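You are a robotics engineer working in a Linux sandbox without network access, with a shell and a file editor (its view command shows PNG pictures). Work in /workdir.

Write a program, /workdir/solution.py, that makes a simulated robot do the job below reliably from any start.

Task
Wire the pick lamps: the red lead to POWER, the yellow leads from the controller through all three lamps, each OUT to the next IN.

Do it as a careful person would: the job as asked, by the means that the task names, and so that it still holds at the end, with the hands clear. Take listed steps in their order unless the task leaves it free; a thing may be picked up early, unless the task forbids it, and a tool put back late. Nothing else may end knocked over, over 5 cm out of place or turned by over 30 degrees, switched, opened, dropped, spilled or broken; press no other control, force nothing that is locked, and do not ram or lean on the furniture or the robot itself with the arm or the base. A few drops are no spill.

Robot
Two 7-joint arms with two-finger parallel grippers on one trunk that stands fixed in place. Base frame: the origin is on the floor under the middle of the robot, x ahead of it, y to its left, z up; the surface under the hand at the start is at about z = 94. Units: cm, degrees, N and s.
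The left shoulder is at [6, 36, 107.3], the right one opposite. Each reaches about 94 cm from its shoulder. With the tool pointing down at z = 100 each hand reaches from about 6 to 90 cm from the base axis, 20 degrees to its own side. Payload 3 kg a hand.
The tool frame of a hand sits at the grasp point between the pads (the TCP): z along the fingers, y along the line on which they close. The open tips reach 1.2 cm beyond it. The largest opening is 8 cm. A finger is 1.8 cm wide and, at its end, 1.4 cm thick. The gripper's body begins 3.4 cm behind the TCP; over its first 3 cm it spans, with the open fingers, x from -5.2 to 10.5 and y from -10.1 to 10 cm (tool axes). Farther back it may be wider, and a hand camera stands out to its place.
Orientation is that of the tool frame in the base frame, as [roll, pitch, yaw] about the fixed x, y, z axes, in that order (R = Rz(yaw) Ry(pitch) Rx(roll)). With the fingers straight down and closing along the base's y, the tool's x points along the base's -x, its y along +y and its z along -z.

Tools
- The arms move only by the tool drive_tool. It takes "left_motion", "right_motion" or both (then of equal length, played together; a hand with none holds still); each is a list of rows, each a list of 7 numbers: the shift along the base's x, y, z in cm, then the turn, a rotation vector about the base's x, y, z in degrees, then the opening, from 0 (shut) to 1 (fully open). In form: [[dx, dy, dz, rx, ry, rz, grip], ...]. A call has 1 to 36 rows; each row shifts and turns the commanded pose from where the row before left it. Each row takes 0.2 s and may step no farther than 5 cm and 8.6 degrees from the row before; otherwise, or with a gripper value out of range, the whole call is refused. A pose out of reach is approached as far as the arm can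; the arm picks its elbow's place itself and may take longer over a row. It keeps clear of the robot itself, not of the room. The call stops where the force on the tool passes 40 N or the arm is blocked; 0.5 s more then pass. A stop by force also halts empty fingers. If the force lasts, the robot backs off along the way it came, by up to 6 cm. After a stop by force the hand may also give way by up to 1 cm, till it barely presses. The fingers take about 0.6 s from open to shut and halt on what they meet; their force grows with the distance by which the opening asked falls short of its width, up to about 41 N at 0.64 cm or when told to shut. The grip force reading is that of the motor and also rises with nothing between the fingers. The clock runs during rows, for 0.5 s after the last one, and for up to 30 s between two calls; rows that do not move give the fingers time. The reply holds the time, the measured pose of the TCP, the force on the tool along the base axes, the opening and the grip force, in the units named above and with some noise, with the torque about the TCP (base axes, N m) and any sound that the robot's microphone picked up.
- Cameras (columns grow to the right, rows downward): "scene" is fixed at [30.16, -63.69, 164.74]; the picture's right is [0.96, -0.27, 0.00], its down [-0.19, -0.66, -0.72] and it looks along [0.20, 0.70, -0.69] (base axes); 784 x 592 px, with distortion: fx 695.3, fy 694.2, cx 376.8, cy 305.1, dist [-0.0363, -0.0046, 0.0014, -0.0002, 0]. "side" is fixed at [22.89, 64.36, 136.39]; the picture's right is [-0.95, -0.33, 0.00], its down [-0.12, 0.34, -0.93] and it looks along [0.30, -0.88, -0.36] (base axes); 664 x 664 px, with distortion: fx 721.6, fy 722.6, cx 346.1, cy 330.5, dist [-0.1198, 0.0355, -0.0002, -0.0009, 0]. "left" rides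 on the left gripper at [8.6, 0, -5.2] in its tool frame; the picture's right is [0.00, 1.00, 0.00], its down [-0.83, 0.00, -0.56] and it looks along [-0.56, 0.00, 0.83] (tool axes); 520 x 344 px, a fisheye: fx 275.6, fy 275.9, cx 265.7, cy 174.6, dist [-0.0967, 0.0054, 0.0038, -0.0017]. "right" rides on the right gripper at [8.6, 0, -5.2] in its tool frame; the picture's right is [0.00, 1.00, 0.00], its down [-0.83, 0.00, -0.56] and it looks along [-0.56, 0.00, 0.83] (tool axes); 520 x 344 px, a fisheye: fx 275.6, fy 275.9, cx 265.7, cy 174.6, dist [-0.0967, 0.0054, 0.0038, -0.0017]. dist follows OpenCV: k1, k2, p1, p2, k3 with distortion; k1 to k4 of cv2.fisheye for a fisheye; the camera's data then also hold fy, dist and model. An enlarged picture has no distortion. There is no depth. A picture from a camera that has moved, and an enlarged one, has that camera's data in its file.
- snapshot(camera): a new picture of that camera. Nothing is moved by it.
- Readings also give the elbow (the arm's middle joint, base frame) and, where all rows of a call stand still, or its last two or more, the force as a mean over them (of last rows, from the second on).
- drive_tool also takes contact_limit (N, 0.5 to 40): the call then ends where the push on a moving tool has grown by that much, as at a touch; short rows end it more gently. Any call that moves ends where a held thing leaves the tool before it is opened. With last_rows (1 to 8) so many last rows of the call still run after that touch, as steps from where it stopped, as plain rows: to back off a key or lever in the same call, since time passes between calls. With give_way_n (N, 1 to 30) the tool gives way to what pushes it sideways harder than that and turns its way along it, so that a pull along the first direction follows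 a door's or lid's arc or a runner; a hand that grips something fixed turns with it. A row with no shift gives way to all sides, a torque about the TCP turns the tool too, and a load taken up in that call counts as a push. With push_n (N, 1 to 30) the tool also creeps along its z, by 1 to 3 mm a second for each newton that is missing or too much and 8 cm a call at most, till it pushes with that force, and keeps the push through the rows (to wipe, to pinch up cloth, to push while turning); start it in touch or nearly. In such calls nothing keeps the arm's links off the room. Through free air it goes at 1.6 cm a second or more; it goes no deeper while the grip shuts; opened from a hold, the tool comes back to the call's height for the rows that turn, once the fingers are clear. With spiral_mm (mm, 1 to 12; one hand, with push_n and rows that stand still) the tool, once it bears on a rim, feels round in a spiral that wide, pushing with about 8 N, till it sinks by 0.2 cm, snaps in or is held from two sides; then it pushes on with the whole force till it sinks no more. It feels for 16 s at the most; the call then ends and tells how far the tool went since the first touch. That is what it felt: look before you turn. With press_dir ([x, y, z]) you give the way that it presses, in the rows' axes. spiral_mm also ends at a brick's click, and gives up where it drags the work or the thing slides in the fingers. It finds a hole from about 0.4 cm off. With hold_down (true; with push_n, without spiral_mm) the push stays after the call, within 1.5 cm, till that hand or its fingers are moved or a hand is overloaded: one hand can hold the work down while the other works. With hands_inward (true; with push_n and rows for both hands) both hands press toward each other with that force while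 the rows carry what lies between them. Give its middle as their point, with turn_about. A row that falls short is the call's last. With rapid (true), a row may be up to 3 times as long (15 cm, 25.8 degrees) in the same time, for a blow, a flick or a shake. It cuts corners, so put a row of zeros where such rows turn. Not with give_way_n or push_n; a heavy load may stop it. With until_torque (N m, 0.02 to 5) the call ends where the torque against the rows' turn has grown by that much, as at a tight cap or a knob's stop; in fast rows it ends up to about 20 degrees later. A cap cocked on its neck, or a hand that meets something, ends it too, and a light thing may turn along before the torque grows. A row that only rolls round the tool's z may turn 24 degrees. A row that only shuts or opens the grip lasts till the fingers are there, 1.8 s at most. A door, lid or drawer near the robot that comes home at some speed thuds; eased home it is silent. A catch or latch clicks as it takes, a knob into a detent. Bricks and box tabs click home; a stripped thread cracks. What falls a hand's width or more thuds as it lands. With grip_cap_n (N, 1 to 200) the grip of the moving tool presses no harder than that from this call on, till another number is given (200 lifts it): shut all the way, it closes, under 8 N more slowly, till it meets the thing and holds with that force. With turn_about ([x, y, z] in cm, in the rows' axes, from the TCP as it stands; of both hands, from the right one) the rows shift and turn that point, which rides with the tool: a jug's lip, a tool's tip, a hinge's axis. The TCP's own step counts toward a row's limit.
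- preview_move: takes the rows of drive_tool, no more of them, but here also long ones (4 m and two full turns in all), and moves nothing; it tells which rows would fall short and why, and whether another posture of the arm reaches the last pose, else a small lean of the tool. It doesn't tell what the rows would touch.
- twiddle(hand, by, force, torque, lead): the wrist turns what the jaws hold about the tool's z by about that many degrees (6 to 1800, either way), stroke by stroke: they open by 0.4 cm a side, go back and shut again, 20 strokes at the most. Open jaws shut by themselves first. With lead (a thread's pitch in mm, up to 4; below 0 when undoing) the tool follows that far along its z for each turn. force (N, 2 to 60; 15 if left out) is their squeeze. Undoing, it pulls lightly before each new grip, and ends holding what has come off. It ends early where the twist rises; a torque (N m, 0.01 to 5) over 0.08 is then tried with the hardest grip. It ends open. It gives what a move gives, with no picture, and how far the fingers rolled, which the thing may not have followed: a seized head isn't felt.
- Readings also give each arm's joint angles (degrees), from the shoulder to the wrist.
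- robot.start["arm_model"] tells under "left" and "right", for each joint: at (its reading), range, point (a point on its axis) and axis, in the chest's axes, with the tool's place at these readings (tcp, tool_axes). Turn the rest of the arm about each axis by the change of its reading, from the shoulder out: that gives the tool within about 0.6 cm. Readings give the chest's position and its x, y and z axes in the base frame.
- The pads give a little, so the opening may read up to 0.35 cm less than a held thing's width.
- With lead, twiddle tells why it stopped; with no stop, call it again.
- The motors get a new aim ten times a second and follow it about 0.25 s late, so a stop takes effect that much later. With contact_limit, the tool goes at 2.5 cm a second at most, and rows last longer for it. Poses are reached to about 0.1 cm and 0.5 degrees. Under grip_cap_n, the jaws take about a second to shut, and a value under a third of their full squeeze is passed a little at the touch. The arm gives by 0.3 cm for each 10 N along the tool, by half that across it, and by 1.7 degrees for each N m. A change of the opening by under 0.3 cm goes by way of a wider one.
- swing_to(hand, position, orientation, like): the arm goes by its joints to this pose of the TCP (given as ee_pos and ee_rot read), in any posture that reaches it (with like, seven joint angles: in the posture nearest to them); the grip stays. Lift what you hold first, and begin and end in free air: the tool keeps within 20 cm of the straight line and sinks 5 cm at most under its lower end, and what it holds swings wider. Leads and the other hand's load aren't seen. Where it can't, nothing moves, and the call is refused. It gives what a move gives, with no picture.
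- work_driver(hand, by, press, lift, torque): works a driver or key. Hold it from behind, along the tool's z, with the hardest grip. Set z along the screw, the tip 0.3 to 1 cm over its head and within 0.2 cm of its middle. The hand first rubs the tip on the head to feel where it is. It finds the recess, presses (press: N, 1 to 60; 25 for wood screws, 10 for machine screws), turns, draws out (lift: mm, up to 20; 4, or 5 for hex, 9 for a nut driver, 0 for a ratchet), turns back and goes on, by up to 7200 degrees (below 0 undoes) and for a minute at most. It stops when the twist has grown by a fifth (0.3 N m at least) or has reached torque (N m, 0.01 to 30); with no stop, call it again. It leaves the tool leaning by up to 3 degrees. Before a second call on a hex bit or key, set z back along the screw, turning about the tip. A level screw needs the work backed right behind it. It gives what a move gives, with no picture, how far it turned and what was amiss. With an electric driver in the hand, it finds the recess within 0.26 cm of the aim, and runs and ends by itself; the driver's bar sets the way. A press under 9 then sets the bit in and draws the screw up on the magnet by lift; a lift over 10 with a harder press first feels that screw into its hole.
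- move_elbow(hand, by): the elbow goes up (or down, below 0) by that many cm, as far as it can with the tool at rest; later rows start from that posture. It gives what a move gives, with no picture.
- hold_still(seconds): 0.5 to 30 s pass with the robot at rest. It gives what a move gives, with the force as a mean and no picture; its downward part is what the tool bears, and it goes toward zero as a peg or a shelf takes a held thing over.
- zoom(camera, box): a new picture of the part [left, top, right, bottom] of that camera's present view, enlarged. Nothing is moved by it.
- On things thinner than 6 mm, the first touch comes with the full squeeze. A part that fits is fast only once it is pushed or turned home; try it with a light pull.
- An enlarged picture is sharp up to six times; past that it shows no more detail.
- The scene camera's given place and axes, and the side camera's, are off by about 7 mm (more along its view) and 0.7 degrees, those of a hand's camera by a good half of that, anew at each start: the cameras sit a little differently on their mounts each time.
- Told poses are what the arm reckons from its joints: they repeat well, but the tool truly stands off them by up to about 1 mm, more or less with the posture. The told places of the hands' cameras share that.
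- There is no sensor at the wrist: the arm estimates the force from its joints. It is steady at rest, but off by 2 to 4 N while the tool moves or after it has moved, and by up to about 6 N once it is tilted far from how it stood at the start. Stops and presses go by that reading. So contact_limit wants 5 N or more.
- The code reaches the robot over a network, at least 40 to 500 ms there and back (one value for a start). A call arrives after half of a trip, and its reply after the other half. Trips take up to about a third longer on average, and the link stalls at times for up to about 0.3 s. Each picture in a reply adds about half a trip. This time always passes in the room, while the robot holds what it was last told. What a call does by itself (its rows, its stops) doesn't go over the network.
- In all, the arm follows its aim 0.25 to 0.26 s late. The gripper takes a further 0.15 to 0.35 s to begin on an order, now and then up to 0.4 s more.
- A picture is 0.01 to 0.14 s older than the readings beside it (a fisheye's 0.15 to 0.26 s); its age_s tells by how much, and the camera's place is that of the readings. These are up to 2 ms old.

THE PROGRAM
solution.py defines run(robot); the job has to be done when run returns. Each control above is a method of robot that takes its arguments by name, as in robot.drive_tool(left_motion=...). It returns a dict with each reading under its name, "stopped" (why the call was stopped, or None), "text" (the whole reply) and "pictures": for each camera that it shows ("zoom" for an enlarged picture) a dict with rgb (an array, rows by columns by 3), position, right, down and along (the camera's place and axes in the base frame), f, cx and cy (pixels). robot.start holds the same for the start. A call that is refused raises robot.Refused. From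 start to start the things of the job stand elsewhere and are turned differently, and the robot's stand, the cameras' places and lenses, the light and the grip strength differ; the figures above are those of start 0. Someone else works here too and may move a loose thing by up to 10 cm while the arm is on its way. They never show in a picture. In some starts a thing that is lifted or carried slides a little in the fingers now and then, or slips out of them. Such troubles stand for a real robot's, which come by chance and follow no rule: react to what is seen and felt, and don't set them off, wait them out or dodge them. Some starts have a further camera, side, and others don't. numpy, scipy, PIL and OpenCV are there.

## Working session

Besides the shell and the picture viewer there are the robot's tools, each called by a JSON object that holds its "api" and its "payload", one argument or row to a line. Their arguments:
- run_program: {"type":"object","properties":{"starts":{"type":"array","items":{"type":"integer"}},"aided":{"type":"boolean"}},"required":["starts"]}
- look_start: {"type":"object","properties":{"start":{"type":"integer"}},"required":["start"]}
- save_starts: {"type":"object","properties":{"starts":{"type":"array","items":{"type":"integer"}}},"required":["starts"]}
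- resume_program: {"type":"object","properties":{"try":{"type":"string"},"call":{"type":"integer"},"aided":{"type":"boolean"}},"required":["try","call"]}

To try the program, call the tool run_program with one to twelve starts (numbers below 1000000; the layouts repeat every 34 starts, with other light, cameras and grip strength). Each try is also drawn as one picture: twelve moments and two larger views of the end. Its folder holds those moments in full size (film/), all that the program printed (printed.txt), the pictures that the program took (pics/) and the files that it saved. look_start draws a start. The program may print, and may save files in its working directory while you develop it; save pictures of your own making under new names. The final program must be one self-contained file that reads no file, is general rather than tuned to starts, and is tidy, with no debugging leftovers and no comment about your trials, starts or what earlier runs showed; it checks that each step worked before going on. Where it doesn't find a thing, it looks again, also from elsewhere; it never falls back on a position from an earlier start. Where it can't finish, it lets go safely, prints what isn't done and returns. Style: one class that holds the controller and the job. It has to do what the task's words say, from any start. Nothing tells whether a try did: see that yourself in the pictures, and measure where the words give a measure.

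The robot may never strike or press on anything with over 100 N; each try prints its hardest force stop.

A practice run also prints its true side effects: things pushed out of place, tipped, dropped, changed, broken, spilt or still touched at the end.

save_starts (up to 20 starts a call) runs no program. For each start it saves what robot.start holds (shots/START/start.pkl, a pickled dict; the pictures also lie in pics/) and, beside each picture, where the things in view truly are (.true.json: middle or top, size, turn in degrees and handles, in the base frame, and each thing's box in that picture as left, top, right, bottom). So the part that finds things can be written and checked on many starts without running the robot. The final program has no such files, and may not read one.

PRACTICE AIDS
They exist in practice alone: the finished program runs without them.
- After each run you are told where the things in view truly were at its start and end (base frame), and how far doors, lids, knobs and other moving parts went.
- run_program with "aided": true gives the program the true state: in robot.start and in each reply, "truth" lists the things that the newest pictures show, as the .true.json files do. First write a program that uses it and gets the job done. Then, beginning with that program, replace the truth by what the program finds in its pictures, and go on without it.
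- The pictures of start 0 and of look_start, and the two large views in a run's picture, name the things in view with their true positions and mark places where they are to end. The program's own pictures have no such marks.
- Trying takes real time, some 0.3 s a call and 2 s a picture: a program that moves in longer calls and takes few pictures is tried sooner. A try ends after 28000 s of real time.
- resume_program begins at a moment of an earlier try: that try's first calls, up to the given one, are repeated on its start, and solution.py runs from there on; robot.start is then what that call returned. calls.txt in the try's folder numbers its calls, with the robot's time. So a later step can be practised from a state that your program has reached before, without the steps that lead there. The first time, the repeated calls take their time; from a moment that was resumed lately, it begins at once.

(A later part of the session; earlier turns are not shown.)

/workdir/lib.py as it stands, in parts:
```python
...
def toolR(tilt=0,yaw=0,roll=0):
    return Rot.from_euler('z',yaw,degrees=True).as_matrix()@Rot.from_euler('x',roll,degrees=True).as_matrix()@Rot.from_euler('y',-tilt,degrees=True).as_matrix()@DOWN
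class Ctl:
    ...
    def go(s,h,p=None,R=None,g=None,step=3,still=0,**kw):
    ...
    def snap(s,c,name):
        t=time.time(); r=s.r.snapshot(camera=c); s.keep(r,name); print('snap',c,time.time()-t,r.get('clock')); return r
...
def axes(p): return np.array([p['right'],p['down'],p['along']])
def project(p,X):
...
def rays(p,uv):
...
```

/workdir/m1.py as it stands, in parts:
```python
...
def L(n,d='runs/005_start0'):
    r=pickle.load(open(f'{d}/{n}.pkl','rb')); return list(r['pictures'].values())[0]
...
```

View /workdir/v/a.png

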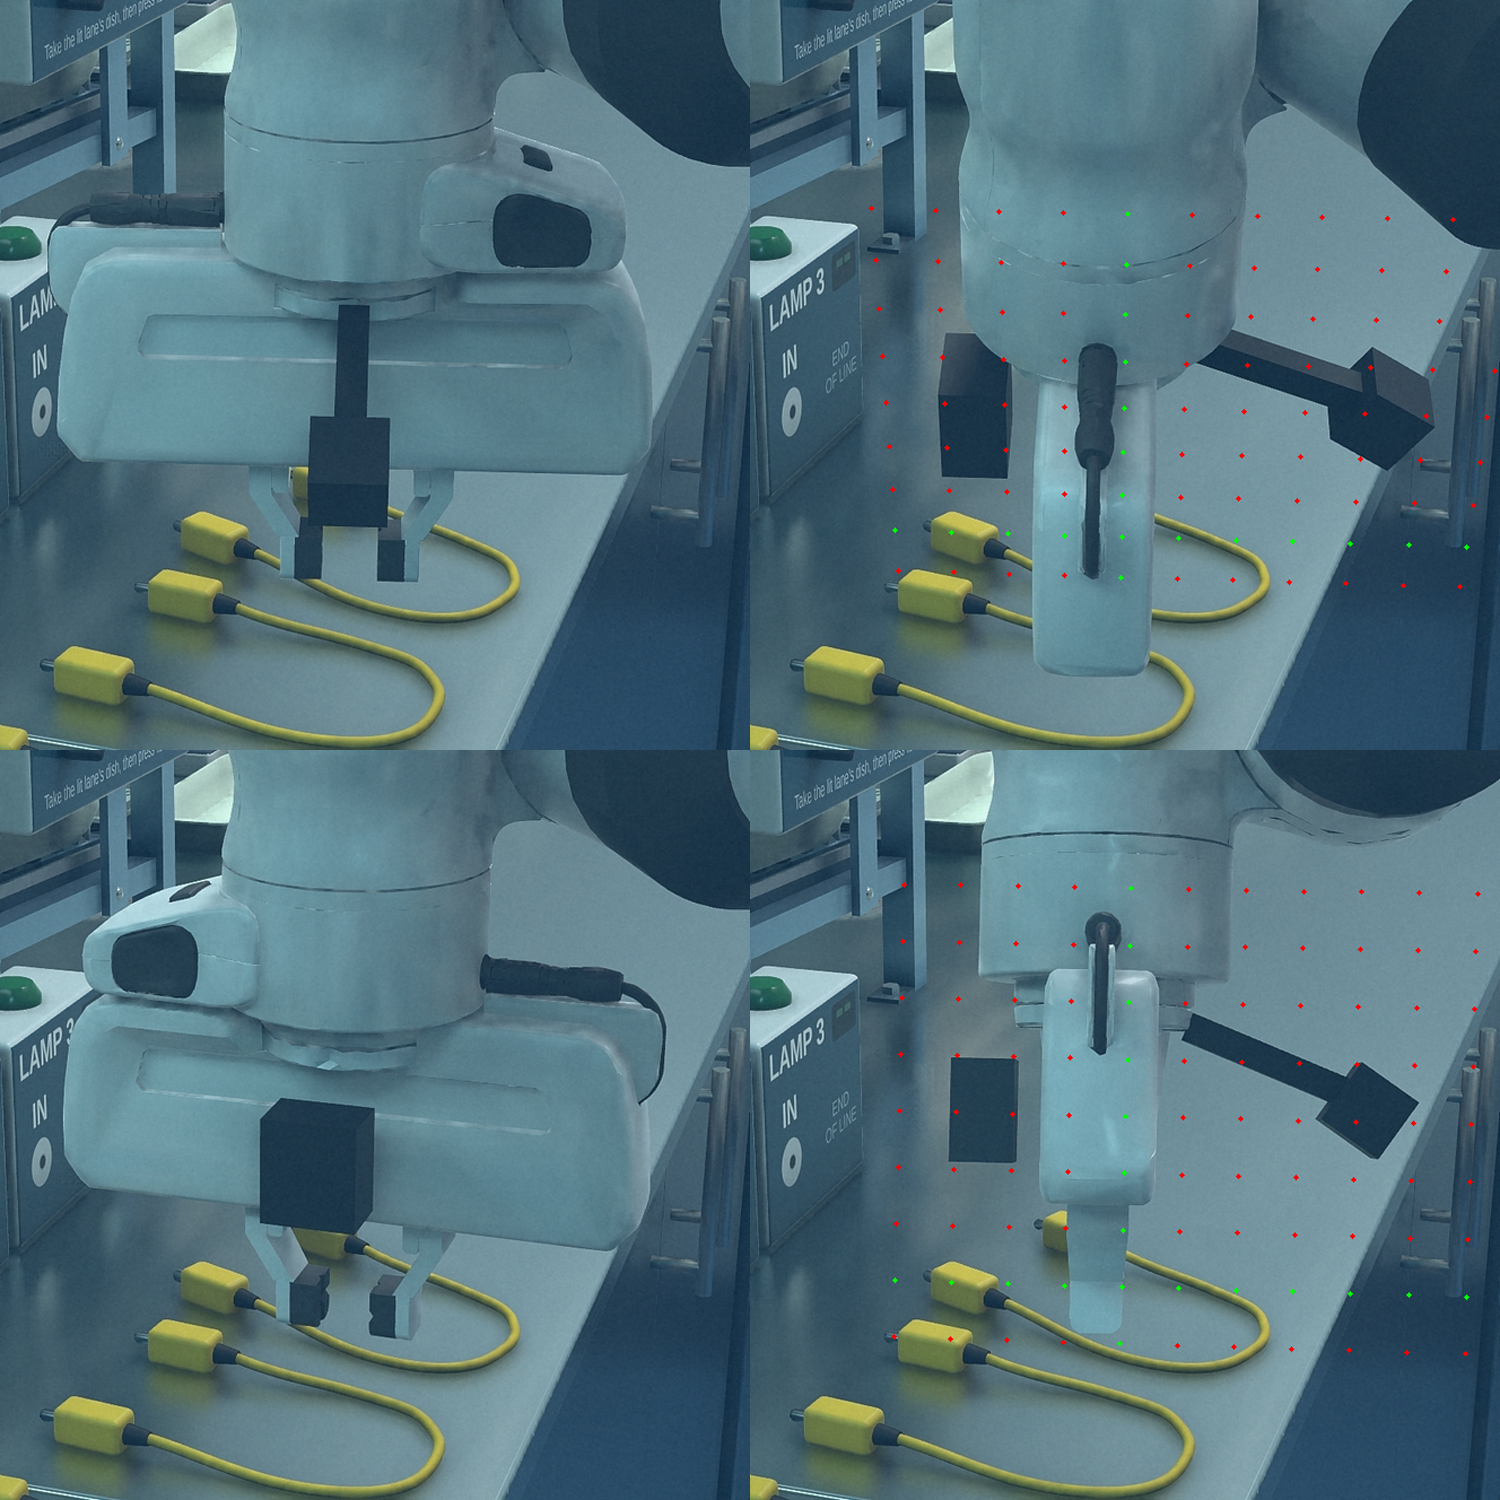

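```bash
cd /workdir; cat > m2.py <<'E'
from lib import *
import json
from scipy import ndimage as ndi
OFF=np.array([0,6.4,13.2,19.6,26.4,32.8,39.6])
def sample(p,img,X):
    sh=X.shape[:-1]; uv=project(p,X.reshape(-1,3)).astype(np.float32)
    n=len(uv); pad=(-n)%1000; uv=np.vstack([uv,np.zeros((pad,2),np.float32)]).reshape(-1,1000,2)
    o=cv2.remap(img,uv,None,cv2.INTER_LINEAR,borderValue=np.nan)
    return o.reshape(-1,*img.shape[2:])[:n].reshape(*sh,*img.shape[2:])
def ringmap(p,xs,ys,z=97.2):
    g=np.log(p['rgb'].astype(np.float32).mean(2)+8)
    a=np.arange(8)*np.pi/4; circ=np.c_[0*a,np.cos(a),np.sin(a)]
    X,Y=np.meshgrid(xs,ys,indexing='ij'); C=np.stack([X,Y,0*X+z],-1)[:,:,None]
    i=sample(p,g,C+0.8*circ); o=sample(p,g,C+1.7*circ); c=sample(p,g,C)[...,0]
    d=np.sort(i-o,-1)
    return np.nan_to_num(np.clip(d[...,:3].mean(-1),0,0.5)*(0.5+0.5*(c<i.mean(-1))))
def findrow(pics):
    st=0.25; xs=np.arange(45,90,st); ys=np.arange(-60,60,st)
    S=sum(ndi.maximum_filter(ringmap(p,xs,ys),5) for p in pics)
    best=(0,)
    for yaw in np.arange(-20,21,1.):
        a=np.radians(yaw)
        T=sum(ndi.shift(S,(-round(o*np.sin(a)/st),round(o*np.cos(a)/st)),order=0) for o in OFF)
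        T=ndi.gaussian_filter(T,1.5)
        i,j=np.unravel_index(T.argmax(),T.shape)
        if T[i,j]>best[0]: best=(T[i,j],xs[i],ys[j],yaw,[round(float(S[i+round(o*np.sin(a)/st),j-round(o*np.cos(a)/st)]),2) for o in OFF])
    return best
if __name__=='__main__':
  for i in range(34):
    s=pickle.load(open(f'shots/{i}/start.pkl','rb'))
    t=time.time(); b=findrow([s['pictures'][h] for h in('left','right')])
    T={}
    for c in s['pictures']:
        for t_ in json.load(open(f'/workdir/shots/{i}/pics/000_{c}.true.json'))['things']: T[t_['name']]=t_
    print(i,np.round(b[:4],2),b[4],round(time.time()-t,1),max(T['red lead']['corners']),T.get('terminal power switch',{}).get('centre'))
E
python3 m2.py
```

```text
0 [ 4.05 64.25 10.75  0.  ] [0.75, 0.64, 0.79, 0.77, 0.66, 0.72, 0.55] 0.5 [64.2, 18.8, 95.2] [68.0, -44.0, 115.8]
1 [ 4.12 64.25 16.25  1.  ] [0.74, 0.81, 0.82, 0.74, 0.67, 0.55, 0.5] 0.4 [64.2, 23.8, 95.2] [68.0, -39.0, 115.8]
2 [ 2.89 59.   20.75  0.  ] [0.44, 0.45, 0.51, 0.53, 0.52, 0.49, 0.5] 0.4 [59.2, 28.8, 95.2] [63.0, -34.0, 115.8]
3 [ 3.77 70.   21.5   0.  ] [0.57, 0.58, 0.76, 0.85, 0.88, 0.86, 0.78] 0.4 [69.2, 28.8, 95.2] [73.0, -34.0, 115.8]
4 [ 4.69 65.   21.25  0.  ] [0.58, 0.59, 0.89, 0.91, 0.88, 0.83, 0.79] 0.4 [64.2, 28.8, 95.2] [68.0, -34.0, 115.8]
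5 [ 2.99 60.   10.75  0.  ] [0.56, 0.54, 0.58, 0.56, 0.58, 0.54, 0.49] 0.4 [59.2, 18.8, 95.2] [63.0, -44.0, 115.8]
6 [ 5.64 74.25 26.25  0.  ] [0.87, 0.88, 0.94, 0.9, 0.91, 0.87, 0.86] 0.4 [74.2, 33.8, 95.2] [78.0, -29.0, 115.8]
7 [ 4.56 64.5  20.75  0.  ] [0.75, 0.82, 0.88, 0.95, 0.97, 0.98, 0.91] 0.4 [64.2, 28.8, 95.2] [68.0, -34.0, 115.8]
8 [ 1.98 64.   21.    0.  ] [0.33, 0.28, 0.35, 0.44, 0.32, 0.26, 0.26] 0.4 [64.2, 28.8, 95.2] [68.0, -34.0, 115.8]
9 [ 4.32 69.25 16.25  0.  ] [0.74, 0.72, 0.78, 0.81, 0.78, 0.77, 0.72] 0.4 [69.2, 23.8, 95.2] [73.0, -39.0, 115.8]
10 [ 3.21 64.5  11.75  0.  ] [0.5, 0.55, 0.54, 0.56, 0.62, 0.57, 0.57] 0.4 [64.2, 18.8, 95.2] [68.0, -44.0, 115.8]
11 [ 4.66 69.5   6.    0.  ] [0.83, 0.91, 0.97, 0.95, 0.88, 0.85, 0.8] 0.4 [69.2, 13.8, 95.2] [73.0, -49.0, 115.8]
12 [ 3.84 70.25 15.75  0.  ] [0.52, 0.5, 0.57, 0.93, 0.77, 0.52, 0.55] 0.4 [69.2, 23.8, 95.2] [73.0, -39.0, 115.8]
13 [ 2.93 64.5  16.25  0.  ] [0.52, 0.5, 0.58, 0.51, 0.55, 0.51, 0.47] 0.4 [64.2, 23.8, 95.2] [68.0, -39.0, 115.8]
14 [ 2.33 58.5  11.25  1.  ] [0.46, 0.41, 0.48, 0.38, 0.52, 0.53, 0.32] 0.4 [59.2, 18.8, 95.2] [63.0, -44.0, 115.8]
15 [ 4.42 64.25  6.    0.  ] [0.76, 0.78, 0.83, 0.8, 0.78, 0.75, 0.71] 0.5 [64.2, 13.8, 95.2] [68.0, -49.0, 115.8]
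16 [ 4.52 69.5  11.    0.  ] [0.81, 0.86, 0.92, 0.85, 0.87, 0.61, 0.55] 0.5 [69.2, 18.8, 95.2] [73.0, -44.0, 115.8]
17 [ 5.7  74.75 21.25  0.  ] [0.79, 0.84, 0.89, 0.94, 0.99, 1.0, 0.98] 0.5 [74.2, 28.8, 95.2] [78.0, -34.0, 115.8]
18 [ 4.1  64.75  6.    0.  ] [0.79, 0.86, 0.97, 0.94, 0.89, 0.81, 0.73] 0.5 [64.2, 13.8, 95.2] [68.0, -49.0, 115.8]
19 [ 5.25 69.5  20.75  0.  ] [0.82, 0.84, 0.9, 0.9, 0.95, 0.89, 0.58] 0.6 [69.2, 28.8, 95.2] [73.0, -34.0, 115.8]
20 [ 4.17 64.5  21.    0.  ] [0.82, 0.76, 0.77, 0.74, 0.67, 0.63, 0.63] 0.4 [64.2, 28.8, 95.2] [68.0, -34.0, 115.8]
21 [ 4.29 59.25 11.75  0.  ] [0.62, 0.6, 0.83, 0.79, 0.78, 0.71, 0.67] 0.4 [59.2, 18.8, 95.2] [63.0, -44.0, 115.8]
22 [ 4.36 59.25 21.    0.  ] [0.8, 0.8, 0.83, 0.77, 0.7, 0.66, 0.54] 0.4 [59.2, 28.8, 95.2] [63.0, -34.0, 115.8]
23 [ 3.63 65.    6.25 -1.  ] [0.5, 0.5, 0.52, 0.51, 0.88, 0.8, 0.59] 0.6 [64.2, 13.8, 95.2] [68.0, -49.0, 115.8]
24 [ 4.71 74.5  25.75  0.  ] [1.0, 1.0, 1.0, 0.81, 0.59, 0.51, 0.51] 0.8 [74.2, 33.8, 95.2] [78.0, -29.0, 115.8]
25 [ 4.89 73.75 16.5   0.  ] [1.0, 1.0, 1.0, 1.0, 0.86, 0.76, 0.55] 0.6 [74.2, 23.8, 95.2] [78.0, -39.0, 115.8]
26 [ 5.33 69.5  25.75  0.  ] [0.89, 0.84, 0.93, 0.88, 0.87, 0.8, 0.61] 0.6 [69.2, 33.8, 95.2] [73.0, -29.0, 115.8]
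27 [ 4.35 69.25 25.5   0.  ] [0.74, 0.81, 0.83, 0.82, 0.81, 0.73, 0.74] 0.6 [69.2, 33.8, 95.2] [73.0, -29.0, 115.8]
28 [ 4.93 74.5  21.    0.  ] [0.96, 0.97, 1.0, 1.0, 0.98, 0.86, 0.61] 0.8 [74.2, 28.8, 95.2] [78.0, -34.0, 115.8]
29 [ 2.56 59.25 15.75  0.  ] [0.48, 0.4, 0.52, 0.5, 0.52, 0.32, 0.29] 0.4 [59.2, 23.8, 95.2] [63.0, -39.0, 115.8]
30 [ 4.83 69.25 10.75  0.  ] [1.0, 0.96, 0.95, 0.92, 0.88, 0.82, 0.6] 0.6 [69.2, 18.8, 95.2] [73.0, -44.0, 115.8]
31 [ 3.64 69.25 11.25  0.  ] [0.6, 0.72, 0.76, 0.82, 0.85, 0.78, 0.57] 0.5 [69.2, 18.8, 95.2] [73.0, -44.0, 115.8]
32 [ 3.53 64.25 16.25  0.  ] [0.35, 0.51, 0.71, 0.69, 0.66, 0.63, 0.59] 0.5 [64.2, 23.8, 95.2] [68.0, -39.0, 115.8]
33 [ 4.6  69.5  20.75  0.  ] [0.85, 0.88, 0.95, 1.0, 1.0, 0.97, 0.84] 0.4 [69.2, 28.8, 95.2] [73.0, -34.0, 115.8]
```

```bash
cd /workdir; cat > solution.py <<'E'
import sys,os
sys.path.insert(0,'/workdir')
from lib import *
from m2 import findrow
def run(robot):
    c=Ctl(robot)
    b=findrow([robot.start['pictures'][h] for h in('left','right')]); x,y=b[1:3]
    print(b)
    k=0
    for h,o,sg in(('left','right',1),('right','left',-1)):
        c.go(o,[40,-sg*40,125],toolR(0))
        yc=y-19.8+sg*8
        for dx,dy,z,t,yaw in[(-12,0,108,24,0),(-6,0,101,24,0),(-6,-8*sg,101,24,0),(-6,8*sg,101,24,0),(-14,-5,103,24,35),(-14,5,103,24,-35),(-12,0,103,0,0),(-12,0,106,45,0)]:
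            c.go(h,[x+dx,yc+dy,z],toolR(t,yaw),g=0.35,still=1)
            c.snap(h,f'{h}{k:02d}');k+=1
        c.go(h,[45,sg*25,118],toolR(0))
E
cat > m3.py <<'E'
from m2 import *
from scipy.optimize import least_squares
import glob,sys
RR=1.2
def ring(p,C,search=0.9):
    g=p.setdefault('g',cv2.GaussianBlur(p['rgb'].astype(np.float32).mean(2),(0,0),0.6))
    st=0.06; a=np.arange(-1.8-search,1.8+search+1e-6,st); A,B=np.meshgrid(a,a)
    P=sample(p,g,C+np.stack([0*A,A,B],-1))
    if np.isnan(P).mean()>0.3: return None
    P=np.nan_to_num(P,nan=np.nanmedian(P))
    t=np.arange(-27,28)*st; r=np.hypot(*np.meshgrid(t,t)); T=cv2.GaussianBlur(((r<RR)&(r>0.33)).astype(np.float32),(0,0),1.2)
    M=cv2.matchTemplate(P,T,cv2.TM_CCOEFF_NORMED); i,j=np.unravel_index(M.argmax(),M.shape)
    if M[i,j]<0.8: return None
    c=C+[0,a[j+27],a[i+27]]
    an=np.arange(48)*np.pi/24; U=np.c_[0*an,np.cos(an),np.sin(an)]; rs=np.arange(0.75,1.66,0.02)
    for it in range(2):
        V=sample(p,g,c+U[:,None]*rs[None,:,None])
        hi=V[:,:6].mean(1); lo=V[:,-6:].mean(1)
        e=rs[0]+0.02*(np.clip((V-lo[:,None])/(hi-lo+1e-6)[:,None],-.2,1.2).sum(1)-0.5)
        ok=(abs(hi-np.nanmedian(hi))<0.15*np.nanmedian(hi-lo))&(abs(lo-np.nanmedian(lo))<0.25*np.nanmedian(hi-lo))
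        if ok.sum()<36: return None
        s=np.linalg.lstsq(np.c_[U[ok,1:],np.ones(ok.sum())],e[ok],rcond=None)[0]
        c=c+[0,s[0],s[1]]
    return project(p,c)[0],s[2],M[i,j],ok.sum()
def corr(p,k):
    q=dict(p); A=axes(p); q['position']=p['position']+k[:3]@A
    q['right'],q['down'],q['along']=Rot.from_rotvec(k[3:],degrees=True).as_matrix()@A
    return q
if __name__=='__main__':
  for d in sys.argv[1:]:
    pics=[(f.split('/')[-1][:-6],list(pickle.load(open(f,'rb'))['pictures'].values())[0]) for f in sorted(glob.glob(d+'/*t[0-9][0-9].pkl'))]
    n=int(d.split('start')[1]); s=pickle.load(open(f'shots/{n%34}/start.pkl','rb')); b=findrow([s['pictures'][h] for h in('left','right')])
    C0=np.c_[0*OFF+b[1],b[2]-OFF,0*OFF+97.2]
    obs=[]
    for vi,(h,p) in enumerate(pics):
        for i in range(7):
            r=ring(p,C0[i])
            if r: obs.append((h,p,i,r[0],vi,r[1]))
    def res(x,w=True):
        K={'left':x[:6],'right':x[6:12]}; C=np.c_[0*OFF+x[12],x[14:21],0*OFF+x[13]]
        return np.concatenate([project(corr(p,K[h]),C[i])[0]-uv for h,p,i,uv,_,_ in obs]+[x[:12]*0.3])
    o=least_squares(res,np.r_[np.zeros(12),b[1],97.2,C0[:,1]],loss='soft_l1')
    x=o.x; print(d,len(obs),'L',x[:6].round(2),'R',x[6:12].round(2),'\n row',x[12:15].round(3),(-np.diff(x[14:])).round(3),'rms',o.fun[:-12].std().round(3),'R',np.median([o_[5] for o_ in obs]))
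    r=o.fun[:-12].reshape(-1,2); v=np.array([o_[4] for o_ in obs])
    print('  ',[(int((v==k).sum()),*r[v==k].mean(0).round(2).tolist()) for k in np.unique(v)])
E
```

```text
(no output)
```

{"api": "run_program", "payload": {
  "starts": [0,6,14]
}}

```text
start 0: the program ran to its end; ended at 60 s after 36 calls; force stops 0; side effects: none; picture: runs/008_start0/film.png
truly, at the start (base frame, cm): red lead middle [51.9, 15.7, 94.4]; red plug middle [58.0, 10.9, 94.8], turned -86.0 degrees; yellow lead middle [47.0, 1.8, 94.3]; yellow plug middle [55.4, 5.6, 94.8], turned -91.0 degrees; yellow plug middle [55.3, -2.4, 94.8], turned -91.0 degrees; yellow lead middle [44.9, -12.1, 94.3]; yellow plug middle [53.6, -9.1, 94.8], turned -97.0 degrees; yellow plug middle [52.7, -17.1, 94.8], turned -97.0 degrees; yellow lead middle [44.2, -23.7, 94.3]; yellow plug middle [53.5, -23.2, 94.8], turned -112.0 degrees; yellow plug middle [50.5, -30.6, 94.8], turned -112.0 degrees; terminal power switch middle [68.0, -44.0, 115.8], turned to 30.0 degrees (shut -30.0, open 30.0); dish lid middle [81.0, -25.8, 111.6], turned -90.0 degrees; pumpkin slice middle [80.8, -25.6, 108.5], turned -90.0 degrees; next order key middle [68.4, -52.5, 116.2], slid to -0.0 (shut 0.0, open 0.3); long dish middle [81.0, -25.6, 108.7], turned -90.0 degrees
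truly, at the end (base frame, cm): red lead middle [51.9, 15.7, 94.4]; red plug middle [58.0, 10.9, 94.8], turned -86.0 degrees; yellow lead middle [47.0, 1.8, 94.3]; yellow plug middle [55.4, 5.6, 94.8], turned -91.0 degrees; yellow plug middle [55.3, -2.4, 94.8], turned -91.0 degrees; yellow lead middle [44.9, -12.1, 94.3]; yellow plug middle [53.6, -9.1, 94.8], turned -97.0 degrees; yellow plug middle [52.7, -17.1, 94.8], turned -97.0 degrees; yellow lead middle [44.2, -23.7, 94.3]; yellow plug middle [53.5, -23.2, 94.8], turned -112.0 degrees; yellow plug middle [50.5, -30.6, 94.8], turned -112.0 degrees; terminal power switch middle [68.0, -44.0, 115.8], turned to 30.0 degrees (shut -30.0, open 30.0); next order key middle [68.4, -52.5, 116.2], slid to -0.0 (shut 0.0, open 0.3); dish lid middle [81.0, -25.8, 111.6], turned -90.0 degrees; pumpkin slice middle [80.8, -25.6, 108.5], turned -90.0 degrees; long dish middle [81.0, -25.6, 108.7], turned -90.0 degrees
truly, parts that move: terminal power switch turns from -30 (shut) to 30 (open) degrees: 30 at the start, 30 to 30 on the way, 30 at the end; next order key slides from 0 (shut) to 3 (open) mm: -0 at the start, -0 to -0 on the way, -0 at the end; cancel key slides from 0 (shut) to 3 (open) mm: -0 at the start, -0 to -0 on the way, -0 at the end; top tool drawer unit drawer slides from 0 (shut) to 480 (open) mm: 0 at the start, 0 to 0 on the way, 0 at the end; second tool drawer unit drawer slides from 0 (shut) to 480 (open) mm: 0 at the start, 0 to 0 on the way, 0 at the end
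5, -0.4, -0.6] M [0.02, 0.06, 0.0] op 2.76 gf 0.1 t 23.4 stop None wall 2.5 pics []
snap left 2.515756368637085 None
go left [ 52.25  -1.05 106.  ] -> [52.22, -0.99, 105.97] rot [-179.6, 45.1, -179.8] F [0.2, 3.1, -1.3] M [-0.35, -0.05, -0.51] op 2.76 gf 0.1 t 26.7 stop None wall 2.8 pics []
snap left 1.7217254638671875 None
go left [ 45.  25. 118.] -> [45.02, 25.04, 117.93] rot [-179.8, 0.2, 179.8] F [-0.6, 0.1, -0.2] M [-0.1, -0.03, 0.07] op 2.76 gf 0.0 t 30.3 stop None wall 2.8 pics []
go left [ 40.  40. 125.] -> [40.07, 40.13, 124.99] rot [-179.9, 0.1, 180.0] F [0.1, -0.7, 0.4] M [0.08, 0.04, 0.04] op 2.76 gf 0.1 t 32.4 stop None wall 3.0 pics []
go right [ 52.25 -17.05 108.  ] -> [52.12, -16.94, 107.99] rot [179.8, 24.0, -180.0] F [-1.6, 0.4, -1.5] M [-0.13, -0.27, 0.18] op 2.79 gf 0.0 t 35.7 stop None wall 2.9 pics []
snap right 2.4141736030578613 None
go right [ 58.25 -17.05 101.  ] -> [58.19, -17.06, 100.92] rot [179.8, 23.9, 179.9] F [-0.7, 2.1, -0.5] M [-0.24, -0.11, 0.03] op 2.79 gf 0.1 t 38.1 stop None wall 1.8 pics []
snap right 1.774911880493164 None
go right [ 58.25  -9.05 101.  ] -> [58.22, -9.0, 100.92] rot [179.8, 23.9, 179.9] F [0.5, 0.7, -0.4] M [0.01, -0.13, 0.1] op 2.79 gf 0.0 t 40.5 stop None wall 1.6 pics []
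snap right 1.6320114135742188 None
go right [ 58.25 -25.05 101.  ] -> [58.16, -25.06, 100.93] rot [179.8, 23.9, 179.9] F [0.9, -0.5, 0.5] M [-0.06, 0.02, 0.36] op 2.79 gf 0.0 t 43.4 stop None wall 3.2 pics []
snap right 1.7443811893463135 None
go right [ 50.25 -22.05 103.  ] -> [50.21, -22.02, 102.94] rot [-179.9, 24.1, -145.1] F [-0.2, 0.8, -0.3] M [-0.03, -0.09, 0.31] op 2.79 gf 0.1 t 46.3 stop None wall 2.4 pics []
snap right 2.42311954498291 None
go right [ 50.25 -12.05 103.  ] -> [50.21, -12.04, 102.93] rot [-179.9, 24.0, 144.9] F [-0.7, 2.7, 0.8] M [-0.34, 0.01, -0.01] op 2.79 gf 0.1 t 50.4 stop None wall 4.1 pics []
snap right 2.024913787841797 None
go right [ 52.25 -17.05 103.  ] -> [52.21, -17.01, 102.91] rot [179.8, 0.0, 179.9] F [1.0, 1.7, -0.2] M [-0.4, 0.14, 0.15] op 2.79 gf 0.0 t 53.7 stop None wall 2.8 pics []
snap right 2.611827850341797 None
go right [ 52.25 -17.05 106.  ] -> [52.22, -17.02, 105.95] rot [179.9, 44.9, -179.9] F [0.0, -0.4, 0.2] M [-0.02, -0.09, 0.16] op 2.79 gf 0.0 t 57.0 stop None wall 3.3 pics []
snap right 1.9451408386230469 None
go right [ 45. -25. 118.] -> [44.84, -24.96, 117.97] rot [179.9, 0.2, 180.0] F [0.5, 0.4, 1.0] M [-0.06, 0.02, 0.06] op 2.79 gf 0.1 t 60.0 stop None wall 4.9 pics []

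start 6: the program ran to its end; ended at 48 s after 36 calls; force stops 0; side effects: none; picture: runs/008_start6/film.png
truly, at the start (base frame, cm): red lead middle [60.8, 30.8, 94.4]; red plug middle [64.9, 25.3, 94.8], turned -84.0 degrees; yellow lead middle [56.4, 17.2, 94.3]; yellow plug middle [64.8, 21.0, 94.8], turned -91.0 degrees; yellow plug middle [64.6, 13.0, 94.8], turned -91.0 degrees; yellow lead middle [52.5, 1.9, 94.3]; yellow plug middle [60.3, 6.9, 94.8], turned -83.0 degrees; yellow plug middle [61.3, -1.0, 94.8], turned -83.0 degrees; yellow lead middle [60.3, -7.9, 94.3]; yellow plug middle [69.4, -9.4, 94.8], turned -125.0 degrees; yellow plug middle [64.8, -16.0, 94.8], turned -125.0 degrees; terminal power switch middle [78.0, -29.0, 115.8], turned to 30.0 degrees (shut -30.0, open 30.0); next order key middle [78.5, -37.5, 116.2], slid to -0.0 (shut 0.0, open 0.3); dish lid middle [91.0, -10.8, 111.6], turned -90.0 degrees; cancel key middle [78.5, -44.0, 116.2], slid to -0.0 (shut 0.0, open 0.3); pumpkin slice middle [90.8, -10.6, 108.5], turned -90.0 degrees
truly, at the end (base frame, cm): red lead middle [60.8, 30.8, 94.4]; red plug middle [64.9, 25.3, 94.8], turned -84.0 degrees; yellow lead middle [56.4, 17.2, 94.3]; yellow plug middle [64.8, 21.0, 94.8], turned -91.0 degrees; yellow plug middle [64.6, 13.0, 94.8], turned -91.0 degrees; yellow lead middle [52.5, 1.9, 94.3]; yellow plug middle [60.3, 6.9, 94.8], turned -83.0 degrees; yellow plug middle [61.3, -1.0, 94.8], turned -83.0 degrees; yellow lead middle [60.3, -7.9, 94.3]; yellow plug middle [69.4, -9.4, 94.8], turned -125.0 degrees; yellow plug middle [64.8, -16.0, 94.8], turned -125.0 degrees; terminal power switch middle [78.0, -29.0, 115.8], turned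 to 30.0 degrees (shut -30.0, open 30.0); next order key middle [78.5, -37.5, 116.2], slid to -0.0 (shut 0.0, open 0.3); cancel key middle [78.5, -44.0, 116.2], slid to -0.0 (shut 0.0, open 0.3)
truly, parts that move: terminal power switch turns from -30 (shut) to 30 (open) degrees: 30 at the start, 30 to 30 on the way, 30 at the end; next order key slides from 0 (shut) to 3 (open) mm: -0 at the start, -0 to -0 on the way, -0 at the end; cancel key slides from 0 (shut) to 3 (open) mm: -0 at the start, -0 to -0 on the way, -0 at the end; top tool drawer unit drawer slides from 0 (shut) to 480 (open) mm: 0 at the start, 0 to 0 on the way, 0 at the end; second tool drawer unit drawer slides from 0 (shut) to 480 (open) mm: 0 at the start, 0 to 0 on the way, 0 at the end
 180.0] F [-0.6, -0.3, -0.6] M [0.03, -0.23, -0.1] op 2.76 gf 0.1 t 19.5 stop None wall 2.2 pics []
snap left 1.4211182594299316 None
go left [ 62.25  14.45 106.  ] -> [62.27, 14.4, 106.02] rot [-179.8, 44.9, -180.0] F [-1.5, 0.2, -0.1] M [0.01, -0.13, -0.09] op 2.76 gf 0.0 t 21.9 stop None wall 2.1 pics []
snap left 1.5217347145080566 None
go left [ 45.  25. 118.] -> [45.01, 24.95, 117.98] rot [-179.9, 0.3, 179.9] F [-1.6, 0.0, -0.4] M [0.17, -0.27, -0.11] op 2.76 gf 0.1 t 24.3 stop None wall 2.1 pics []
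go left [ 40.  40. 125.] -> [40.04, 40.04, 125.05] rot [-179.8, -0.1, 179.9] F [-0.4, 0.0, -1.6] M [0.03, -0.26, -0.12] op 2.76 gf 0.0 t 26.1 stop None wall 2.5 pics []
go right [ 62.25  -1.55 108.  ] -> [62.22, -1.61, 107.96] rot [-179.8, 23.8, -180.0] F [1.3, -0.7, -0.3] M [0.06, 0.07, 0.06] op 2.8 gf 0.0 t 30.2 stop None wall 3.6 pics []
snap right 2.182115077972412 None
go right [ 68.25  -1.55 101.  ] -> [68.22, -1.64, 101.02] rot [-179.8, 23.7, 180.0] F [0.4, -1.5, -0.3] M [0.22, -0.16, 0.16] op 2.8 gf 0.1 t 31.9 stop None wall 1.5 pics []
snap right 1.394134759902954 None
go right [ 68.25   6.45 101.  ] -> [68.16, 6.39, 100.97] rot [-179.7, 23.7, 180.0] F [-0.4, 0.0, 0.4] M [0.04, 0.2, 0.22] op 2.8 gf 0.0 t 33.3 stop None wall 1.3 pics []
snap right 1.3976335525512695 None
go right [ 68.25  -9.55 101.  ] -> [68.19, -9.65, 101.0] rot [-179.9, 23.9, 180.0] F [1.1, 0.8, -1.3] M [-0.04, 0.15, 0.17] op 2.8 gf 0.0 t 35.3 stop None wall 2.1 pics []
snap right 2.3619182109832764 None
go right [ 60.25  -6.55 103.  ] -> [60.19, -6.7, 102.98] rot [-179.7, 24.1, -144.8] F [0.5, -0.4, -0.6] M [-0.07, -0.11, 0.21] op 2.8 gf 0.0 t 37.4 stop None wall 2.4 pics []
snap right 1.5139529705047607 None
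go right [ 60.25   3.45 103.  ] -> [60.27, 3.27, 102.96] rot [-179.7, 23.9, 145.1] F [2.1, -2.1, -1.2] M [0.19, 0.27, 0.05] op 2.8 gf 0.0 t 40.6 stop None wall 3.9 pics []
snap right 2.5627970695495605 None
go right [ 62.25  -1.55 103.  ] -> [62.18, -1.71, 102.99] rot [179.9, 0.0, -179.8] F [0.1, -0.7, 0.4] M [0.01, 0.05, 0.1] op 2.8 gf 0.1 t 43.0 stop None wall 2.3 pics []
snap right 1.618070125579834 None
go right [ 62.25  -1.55 106.  ] -> [62.16, -1.64, 105.97] rot [-180.0, 45.0, -179.7] F [0.8, -1.3, 0.4] M [0.06, -0.2, 0.38] op 2.8 gf 0.1 t 45.5 stop None wall 2.3 pics []
snap right 1.675408124923706 None
go right [ 45. -25. 118.] -> [44.9, -25.05, 118.04] rot [179.7, 0.4, 180.0] F [1.6, 0.0, -0.1] M [-0.13, 0.31, 0.1] op 2.8 gf 0.0 t 48.3 stop None wall 2.6 pics []

start 14: the program ran to its end; ended at 49 s after 36 calls; force stops 0; side effects: none; picture: runs/008_start14/film.png
truly, at the start (base frame, cm): red lead middle [45.5, 16.8, 94.4]; red plug middle [49.0, 10.6, 94.8], turned -93.0 degrees; yellow lead middle [41.9, 4.6, 94.3]; yellow plug middle [51.0, 6.0, 94.8], turned -106.0 degrees; yellow plug middle [48.8, -1.6, 94.8], turned -106.0 degrees; yellow lead middle [46.1, -16.1, 94.3]; yellow plug middle [52.1, -9.0, 94.8], turned -66.0 degrees; yellow plug middle [55.3, -16.3, 94.8], turned -66.0 degrees; yellow lead middle [45.3, -22.1, 94.6]; yellow plug middle [54.1, -25.0, 94.8], turned -134.0 degrees; yellow plug middle [48.5, -30.7, 94.8], turned -134.0 degrees; terminal power switch middle [63.0, -44.0, 115.8], turned to 30.0 degrees (shut -30.0, open 30.0); dish lid middle [76.0, -25.8, 111.6], turned -90.0 degrees; next order key middle [63.4, -52.5, 116.2], slid to -0.0 (shut 0.0, open 0.3); pumpkin slice middle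 [75.8, -25.6, 108.5], turned -90.0 degrees; long dish middle [76.0, -25.6, 108.7], turned -90.0 degrees
truly, at the end (base frame, cm): red lead middle [45.5, 16.8, 94.4]; red plug middle [49.0, 10.6, 94.8], turned -93.0 degrees; yellow lead middle [41.9, 4.6, 94.3]; yellow plug middle [51.0, 6.0, 94.8], turned -106.0 degrees; yellow plug middle [48.8, -1.6, 94.8], turned -106.0 degrees; yellow lead middle [46.1, -16.1, 94.3]; yellow plug middle [52.1, -9.0, 94.8], turned -66.0 degrees; yellow plug middle [55.3, -16.3, 94.8], turned -66.0 degrees; yellow lead middle [45.3, -22.1, 94.6]; yellow plug middle [54.1, -25.0, 94.8], turned -134.0 degrees; yellow plug middle [48.5, -30.7, 94.8], turned -134.0 degrees; terminal power switch middle [63.0, -44.0, 115.8], turned to 30.0 degrees (shut -30.0, open 30.0); dish lid middle [76.0, -25.8, 111.6], turned -90.0 degrees; pumpkin slice middle [75.8, -25.6, 108.5], turned -90.0 degrees; long dish middle [76.0, -25.6, 108.7], turned -90.0 degrees; next order key middle [63.4, -52.5, 116.2], slid to -0.0 (shut 0.0, open 0.3)
truly, parts that move: terminal power switch turns from -30 (shut) to 30 (open) degrees: 30 at the start, 30 to 30 on the way, 30 at the end; next order key slides from 0 (shut) to 3 (open) mm: -0 at the start, -0 to -0 on the way, -0 at the end; cancel key slides from 0 (shut) to 3 (open) mm: -0 at the start, -0 to -0 on the way, -0 at the end; top tool drawer unit drawer slides from 0 (shut) to 480 (open) mm: 0 at the start, 0 to 0 on the way, 0 at the end; second tool drawer unit drawer slides from 0 (shut) to 480 (open) mm: 0 at the start, 0 to 0 on the way, 0 at the end
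] M [-0.14, 0.22, -0.01] op 2.83 gf 0.1 t 19.1 stop None wall 2.3 pics []
snap left 1.4166557788848877 None
go left [ 46.5   -0.55 106.  ] -> [46.51, -0.62, 106.06] rot [-179.9, 44.9, 179.8] F [1.7, 0.6, -2.8] M [-0.06, -0.16, -0.12] op 2.83 gf 0.0 t 21.8 stop None wall 2.3 pics []
snap left 2.185852527618408 None
go left [ 45.  25. 118.] -> [44.93, 25.03, 117.98] rot [-180.0, 0.0, -180.0] F [1.6, 1.6, -1.3] M [-0.14, 0.1, 0.08] op 2.83 gf 0.1 t 24.8 stop None wall 2.5 pics []
go left [ 40.  40. 125.] -> [40.0, 40.05, 125.02] rot [-180.0, 0.1, -180.0] F [0.9, 1.7, -2.7] M [-0.12, -0.06, -0.08] op 2.83 gf 0.1 t 26.6 stop None wall 1.7 pics []
go right [ 46.5  -16.55 108.  ] -> [46.44, -16.57, 108.02] rot [-179.9, 24.1, 180.0] F [-1.9, 3.0, 1.6] M [-0.25, -0.24, -0.16] op 2.76 gf 0.0 t 29.5 stop None wall 2.8 pics []
snap right 2.357174873352051 None
go right [ 52.5  -16.55 101.  ] -> [52.48, -16.57, 101.06] rot [-179.9, 24.1, 180.0] F [-2.5, 2.0, 1.7] M [-0.07, -0.26, -0.15] op 2.76 gf 0.1 t 31.3 stop None wall 1.6 pics []
snap right 1.4955697059631348 None
go right [ 52.5   -8.55 101.  ] -> [52.51, -8.63, 101.01] rot [-179.9, 24.1, 180.0] F [-1.7, 0.6, 2.6] M [0.09, -0.27, 0.0] op 2.76 gf 0.1 t 33.0 stop None wall 1.4 pics []
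snap right 1.4701964855194092 None
go right [ 52.5  -24.55 101.  ] -> [52.45, -24.59, 101.05] rot [-180.0, 24.1, 180.0] F [-0.9, 3.0, 0.4] M [-0.08, -0.14, -0.24] op 2.76 gf 0.2 t 35.2 stop None wall 2.2 pics []
snap right 2.333954095840454 None
go right [ 44.5  -21.55 103.  ] -> [44.51, -21.61, 102.92] rot [-180.0, 24.1, -145.1] F [-0.7, 1.4, 0.7] M [0.0, -0.11, -0.2] op 2.76 gf 0.1 t 37.5 stop None wall 2.0 pics []
snap right 1.7323734760284424 None
go right [ 44.5  -11.55 103.  ] -> [44.54, -11.64, 102.99] rot [-179.8, 24.0, 144.9] F [-2.2, -0.1, 1.5] M [0.11, -0.22, -0.13] op 2.76 gf 0.1 t 41.0 stop None wall 3.1 pics []
snap right 2.6049935817718506 None
go right [ 46.5  -16.55 103.  ] -> [46.46, -16.66, 102.9] rot [-179.9, -0.2, -179.8] F [1.7, -0.6, 1.3] M [0.32, -0.04, -0.07] op 2.76 gf 0.0 t 43.7 stop None wall 2.4 pics []
snap right 1.4368517398834229 None
go right [ 46.5  -16.55 106.  ] -> [46.47, -16.58, 106.02] rot [179.8, 45.0, 179.8] F [-0.9, 1.6, 1.2] M [0.11, -0.13, -0.4] op 2.76 gf 0.0 t 46.3 stop None wall 3.1 pics []
snap right 2.485654592514038 None
go right [ 45. -25. 118.] -> [44.85, -25.06, 118.05] rot [180.0, 0.2, 179.9] F [-0.6, 1.5, -0.4] M [0.13, -0.1, -0.1] op 2.76 gf 0.0 t 48.9 stop None wall 2.6 pics []
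```

```bash
cd /workdir; python3 m3.py runs/008_start*
```

```text
runs/008_start0 85 L [-0.08  0.08  0.39 -0.04 -0.49  0.48] R [-0.25  0.27 -0.64 -0.18 -0.06 -0.  ] 
 row [64.286 97.546 11.104] [6.408 6.893 6.402 6.884 6.396 6.874] rms 0.164 R 1.2058278955519202
   [(7, 0.04, -0.24), (6, -0.02, -0.27), (7, -0.03, 0.08), (4, -0.1, 0.16), (4, 0.03, 0.23), (6, 0.02, 0.21), (5, -0.09, 0.09), (7, 0.09, -0.07), (7, 0.09, 0.16), (5, -0.08, 0.06), (6, -0.15, -0.0), (3, -0.2, -0.02), (4, -0.14, -0.25), (3, 0.01, -0.26), (5, 0.19, -0.15), (6, 0.13, 0.15)]
runs/008_start14 85 L [-0.51  0.44  0.95  0.46  0.16 -0.04] R [-0.03 -0.46  0.58  0.11 -0.24 -0.2 ] 
 row [59.176 97.558 11.119] [6.417 6.89  6.387 6.869 6.399 6.868] rms 0.317 R 1.2010104165722928
   [(7, -0.01, 0.18), (6, 0.24, -0.07), (7, -0.53, -0.21), (3, -0.03, 0.13), (4, -0.51, 0.24), (6, 0.4, -0.3), (4, 0.2, 0.24), (7, 0.1, -0.0), (6, 0.31, -0.56), (6, -0.14, -0.04), (7, -0.33, -0.18), (5, 0.19, 0.29), (4, 0.48, 0.18), (3, -0.5, 0.17), (3, 0.2, 0.14), (7, -0.11, 0.24)]
runs/008_start6 85 L [-0.35 -0.04 -0.66  0.06 -0.12 -0.36] R [-0.28 -0.18 -0.27  0.55 -0.25  0.08] 
 row [74.318 97.49  26.326] [6.458 6.886 6.447 6.927 6.419 6.893] rms 0.377 R 1.186587441712618
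   [(7, -0.12, 0.12), (5, -0.21, 0.29), (7, 0.15, -0.27), (3, -0.57, -0.01), (4, 0.8, 0.19), (4, 0.37, -0.38), (5, -0.38, 0.1), (7, 0.02, -0.02), (7, 0.13, -0.23), (6, -0.24, 0.5), (7, -0.14, -0.57), (2, 0.06, -0.01), (5, -0.4, -0.45), (4, -0.23, 0.46), (5, 0.3, 0.26), (7, 0.35, 0.23)]
```

```bash
cd /workdir; python3 - <<'E'
from m3 import *
from m1 import L
k=np.array([-0.25,0.27,-0.64,-0.18,-0.06,0])
p=corr(L('az'),k)
def hit(p,uv,ax,val):
    d=rays(p,uv)[0]; return (p['position']+d*(val-p['position'][ax])/d[ax]).round(2)
s=520/620
for uv in [(1013-620,247),(900-620,587),(900-620,120),(1130-620,125),(1190-620,580),(1180-620,122)]: print(hit(p,np.array(uv)*s,0,64.25))
p=corr(L('az2'),k)
# plan view at axis height and top height
out=[]
for z in (95.6,94.8):
    a=np.radians(-7); u=np.array([np.cos(a),np.sin(a),0]); v=np.array([-np.sin(a),np.cos(a),0])
    A,B=np.meshgrid(np.arange(-3.5,4,0.005),np.arange(-1.5,1.5,0.005))
    im=np.nan_to_num(sample(p,p['rgb'].astype(np.float32),np.array([52.7,-17.1,z])+A[...,None]*u+B[...,None]*v)).astype(np.uint8)[...,::-1].copy()
    for x in np.arange(-3.5,4,0.5): cv2.line(im,(int((x+3.5)*200),0),(int((x+3.5)*200),600),(0,0,255) if x else (0,255,0),1)
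    for x in (-.8,-.3,0,.3,.8): cv2.line(im,(0,int((x+1.5)*200)),(1500,int((x+1.5)*200)),(255,0,255),1)
    out.append(im)
cv2.imwrite('v/a.png',cv2.resize(np.vstack(out),None,fx=.7,fy=.7,interpolation=cv2.INTER_AREA))
E
```

```text
[ 64.25 -15.45  97.66]
[ 64.25 -17.77 104.31]
[ 64.25 -17.95  94.37]
[ 64.25 -12.56  94.52]
[ 64.25 -12.61 104.2 ]
[ 64.25 -11.38  94.44]
```

View /workdir/v/a.png

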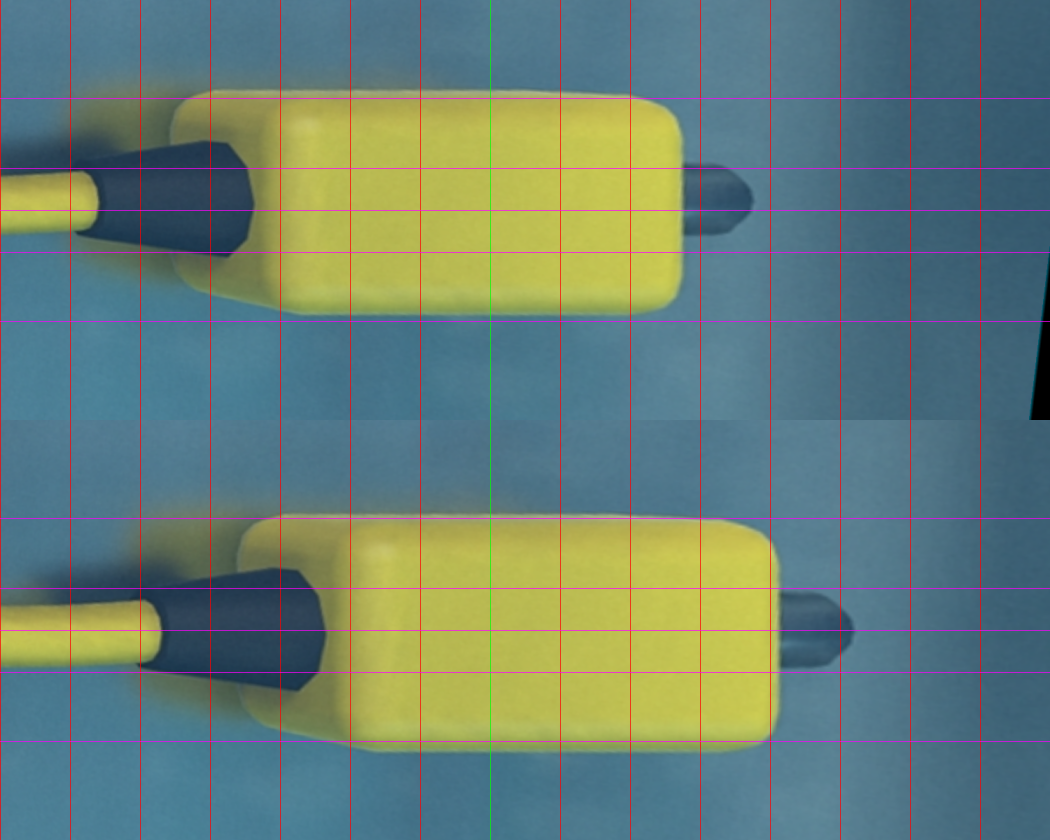

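```bash
cd /workdir; cat > solution.py <<'E'
import sys,os
sys.path.insert(0,'/workdir')
from lib import *
def run(robot):
    sys.stdout=open('log.txt','w',buffering=1)
    c=Ctl(robot)
    c.go('left',[45,35,125])
    y=-15.45
    for t in (0,15,24,30):
        c.go('right',[57,y,103],toolR(t),g=0.2)
        c.go('right',[57.5,y,98.3])
        c.go('right',[63.3,y,98.3],step=0.3,contact_limit=6)
        c.go('right',[57,y,99])
    for t in (35,42):
        c.go('right',[58,-37,101],toolR(t))
        c.go('right',[58,-37,95.0],step=0.3,contact_limit=6)
        c.go('right',[58,-37,101])
    for t in (0,24):
        c.go('right',[58,-37,98],toolR(t))
        c.go('right',[58,-37,94.5],step=0.2,contact_limit=6)
        print(robot.hold_still(seconds=0.6)['text'][380:600])
        c.go('right',[58,-37,101])
    c.go('right',[50,-17,115],toolR(0))
E
```

```text
(no output)
```

{"api": "run_program", "payload": {
  "starts": [0]
}}

```text
start 0: the program ran to its end; ended at 75 s after 32 calls; force stops 0; side effects: none; picture: runs/009_start0/film.png
truly, at the start (base frame, cm): red lead middle [51.9, 15.7, 94.4]; red plug middle [58.0, 10.9, 94.8], turned -86.0 degrees; yellow lead middle [47.0, 1.8, 94.3]; yellow plug middle [55.4, 5.6, 94.8], turned -91.0 degrees; yellow plug middle [55.3, -2.4, 94.8], turned -91.0 degrees; yellow lead middle [44.9, -12.1, 94.3]; yellow plug middle [53.6, -9.1, 94.8], turned -97.0 degrees; yellow plug middle [52.7, -17.1, 94.8], turned -97.0 degrees; yellow lead middle [44.2, -23.7, 94.3]; yellow plug middle [53.5, -23.2, 94.8], turned -112.0 degrees; yellow plug middle [50.5, -30.6, 94.8], turned -112.0 degrees; terminal power switch middle [68.0, -44.0, 115.8], turned to 30.0 degrees (shut -30.0, open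 30.0); dish lid middle [81.0, -25.8, 111.6], turned -90.0 degrees; pumpkin slice middle [80.8, -25.6, 108.5], turned -90.0 degrees; next order key middle [68.4, -52.5, 116.2], slid to -0.0 (shut 0.0, open 0.3); long dish middle [81.0, -25.6, 108.7], turned -90.0 degrees
truly, at the end (base frame, cm): red lead middle [51.9, 15.7, 94.4]; red plug middle [58.0, 10.9, 94.8], turned -86.0 degrees; yellow lead middle [47.0, 1.8, 94.3]; yellow plug middle [55.4, 5.6, 94.8], turned -91.0 degrees; yellow plug middle [55.3, -2.4, 94.8], turned -91.0 degrees; yellow lead middle [44.9, -12.1, 94.3]; yellow plug middle [53.6, -9.1, 94.8], turned -97.0 degrees; yellow plug middle [52.7, -17.1, 94.8], turned -97.0 degrees; yellow lead middle [44.2, -23.7, 94.3]; yellow plug middle [53.5, -23.2, 94.8], turned -112.0 degrees; yellow plug middle [50.5, -30.6, 94.8], turned -112.0 degrees; dish lid middle [81.0, -25.8, 111.6], turned -90.0 degrees; terminal power switch middle [68.0, -44.0, 115.8], turned to 30.0 degrees (shut -30.0, open 30.0); pumpkin slice middle [80.8, -25.6, 108.5], turned -90.0 degrees; long dish middle [81.0, -25.6, 108.7], turned -90.0 degrees; next order key middle [68.4, -52.5, 116.2], slid to -0.0 (shut 0.0, open 0.3)
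truly, parts that move: terminal power switch turns from -30 (shut) to 30 (open) degrees: 30 at the start, 30 to 30 on the way, 30 at the end; next order key slides from 0 (shut) to 3 (open) mm: -0 at the start, -0 to -0 on the way, -0 at the end; top tool drawer unit drawer slides from 0 (shut) to 480 (open) mm: 0 at the start, 0 to 0 on the way, 0 at the end
```

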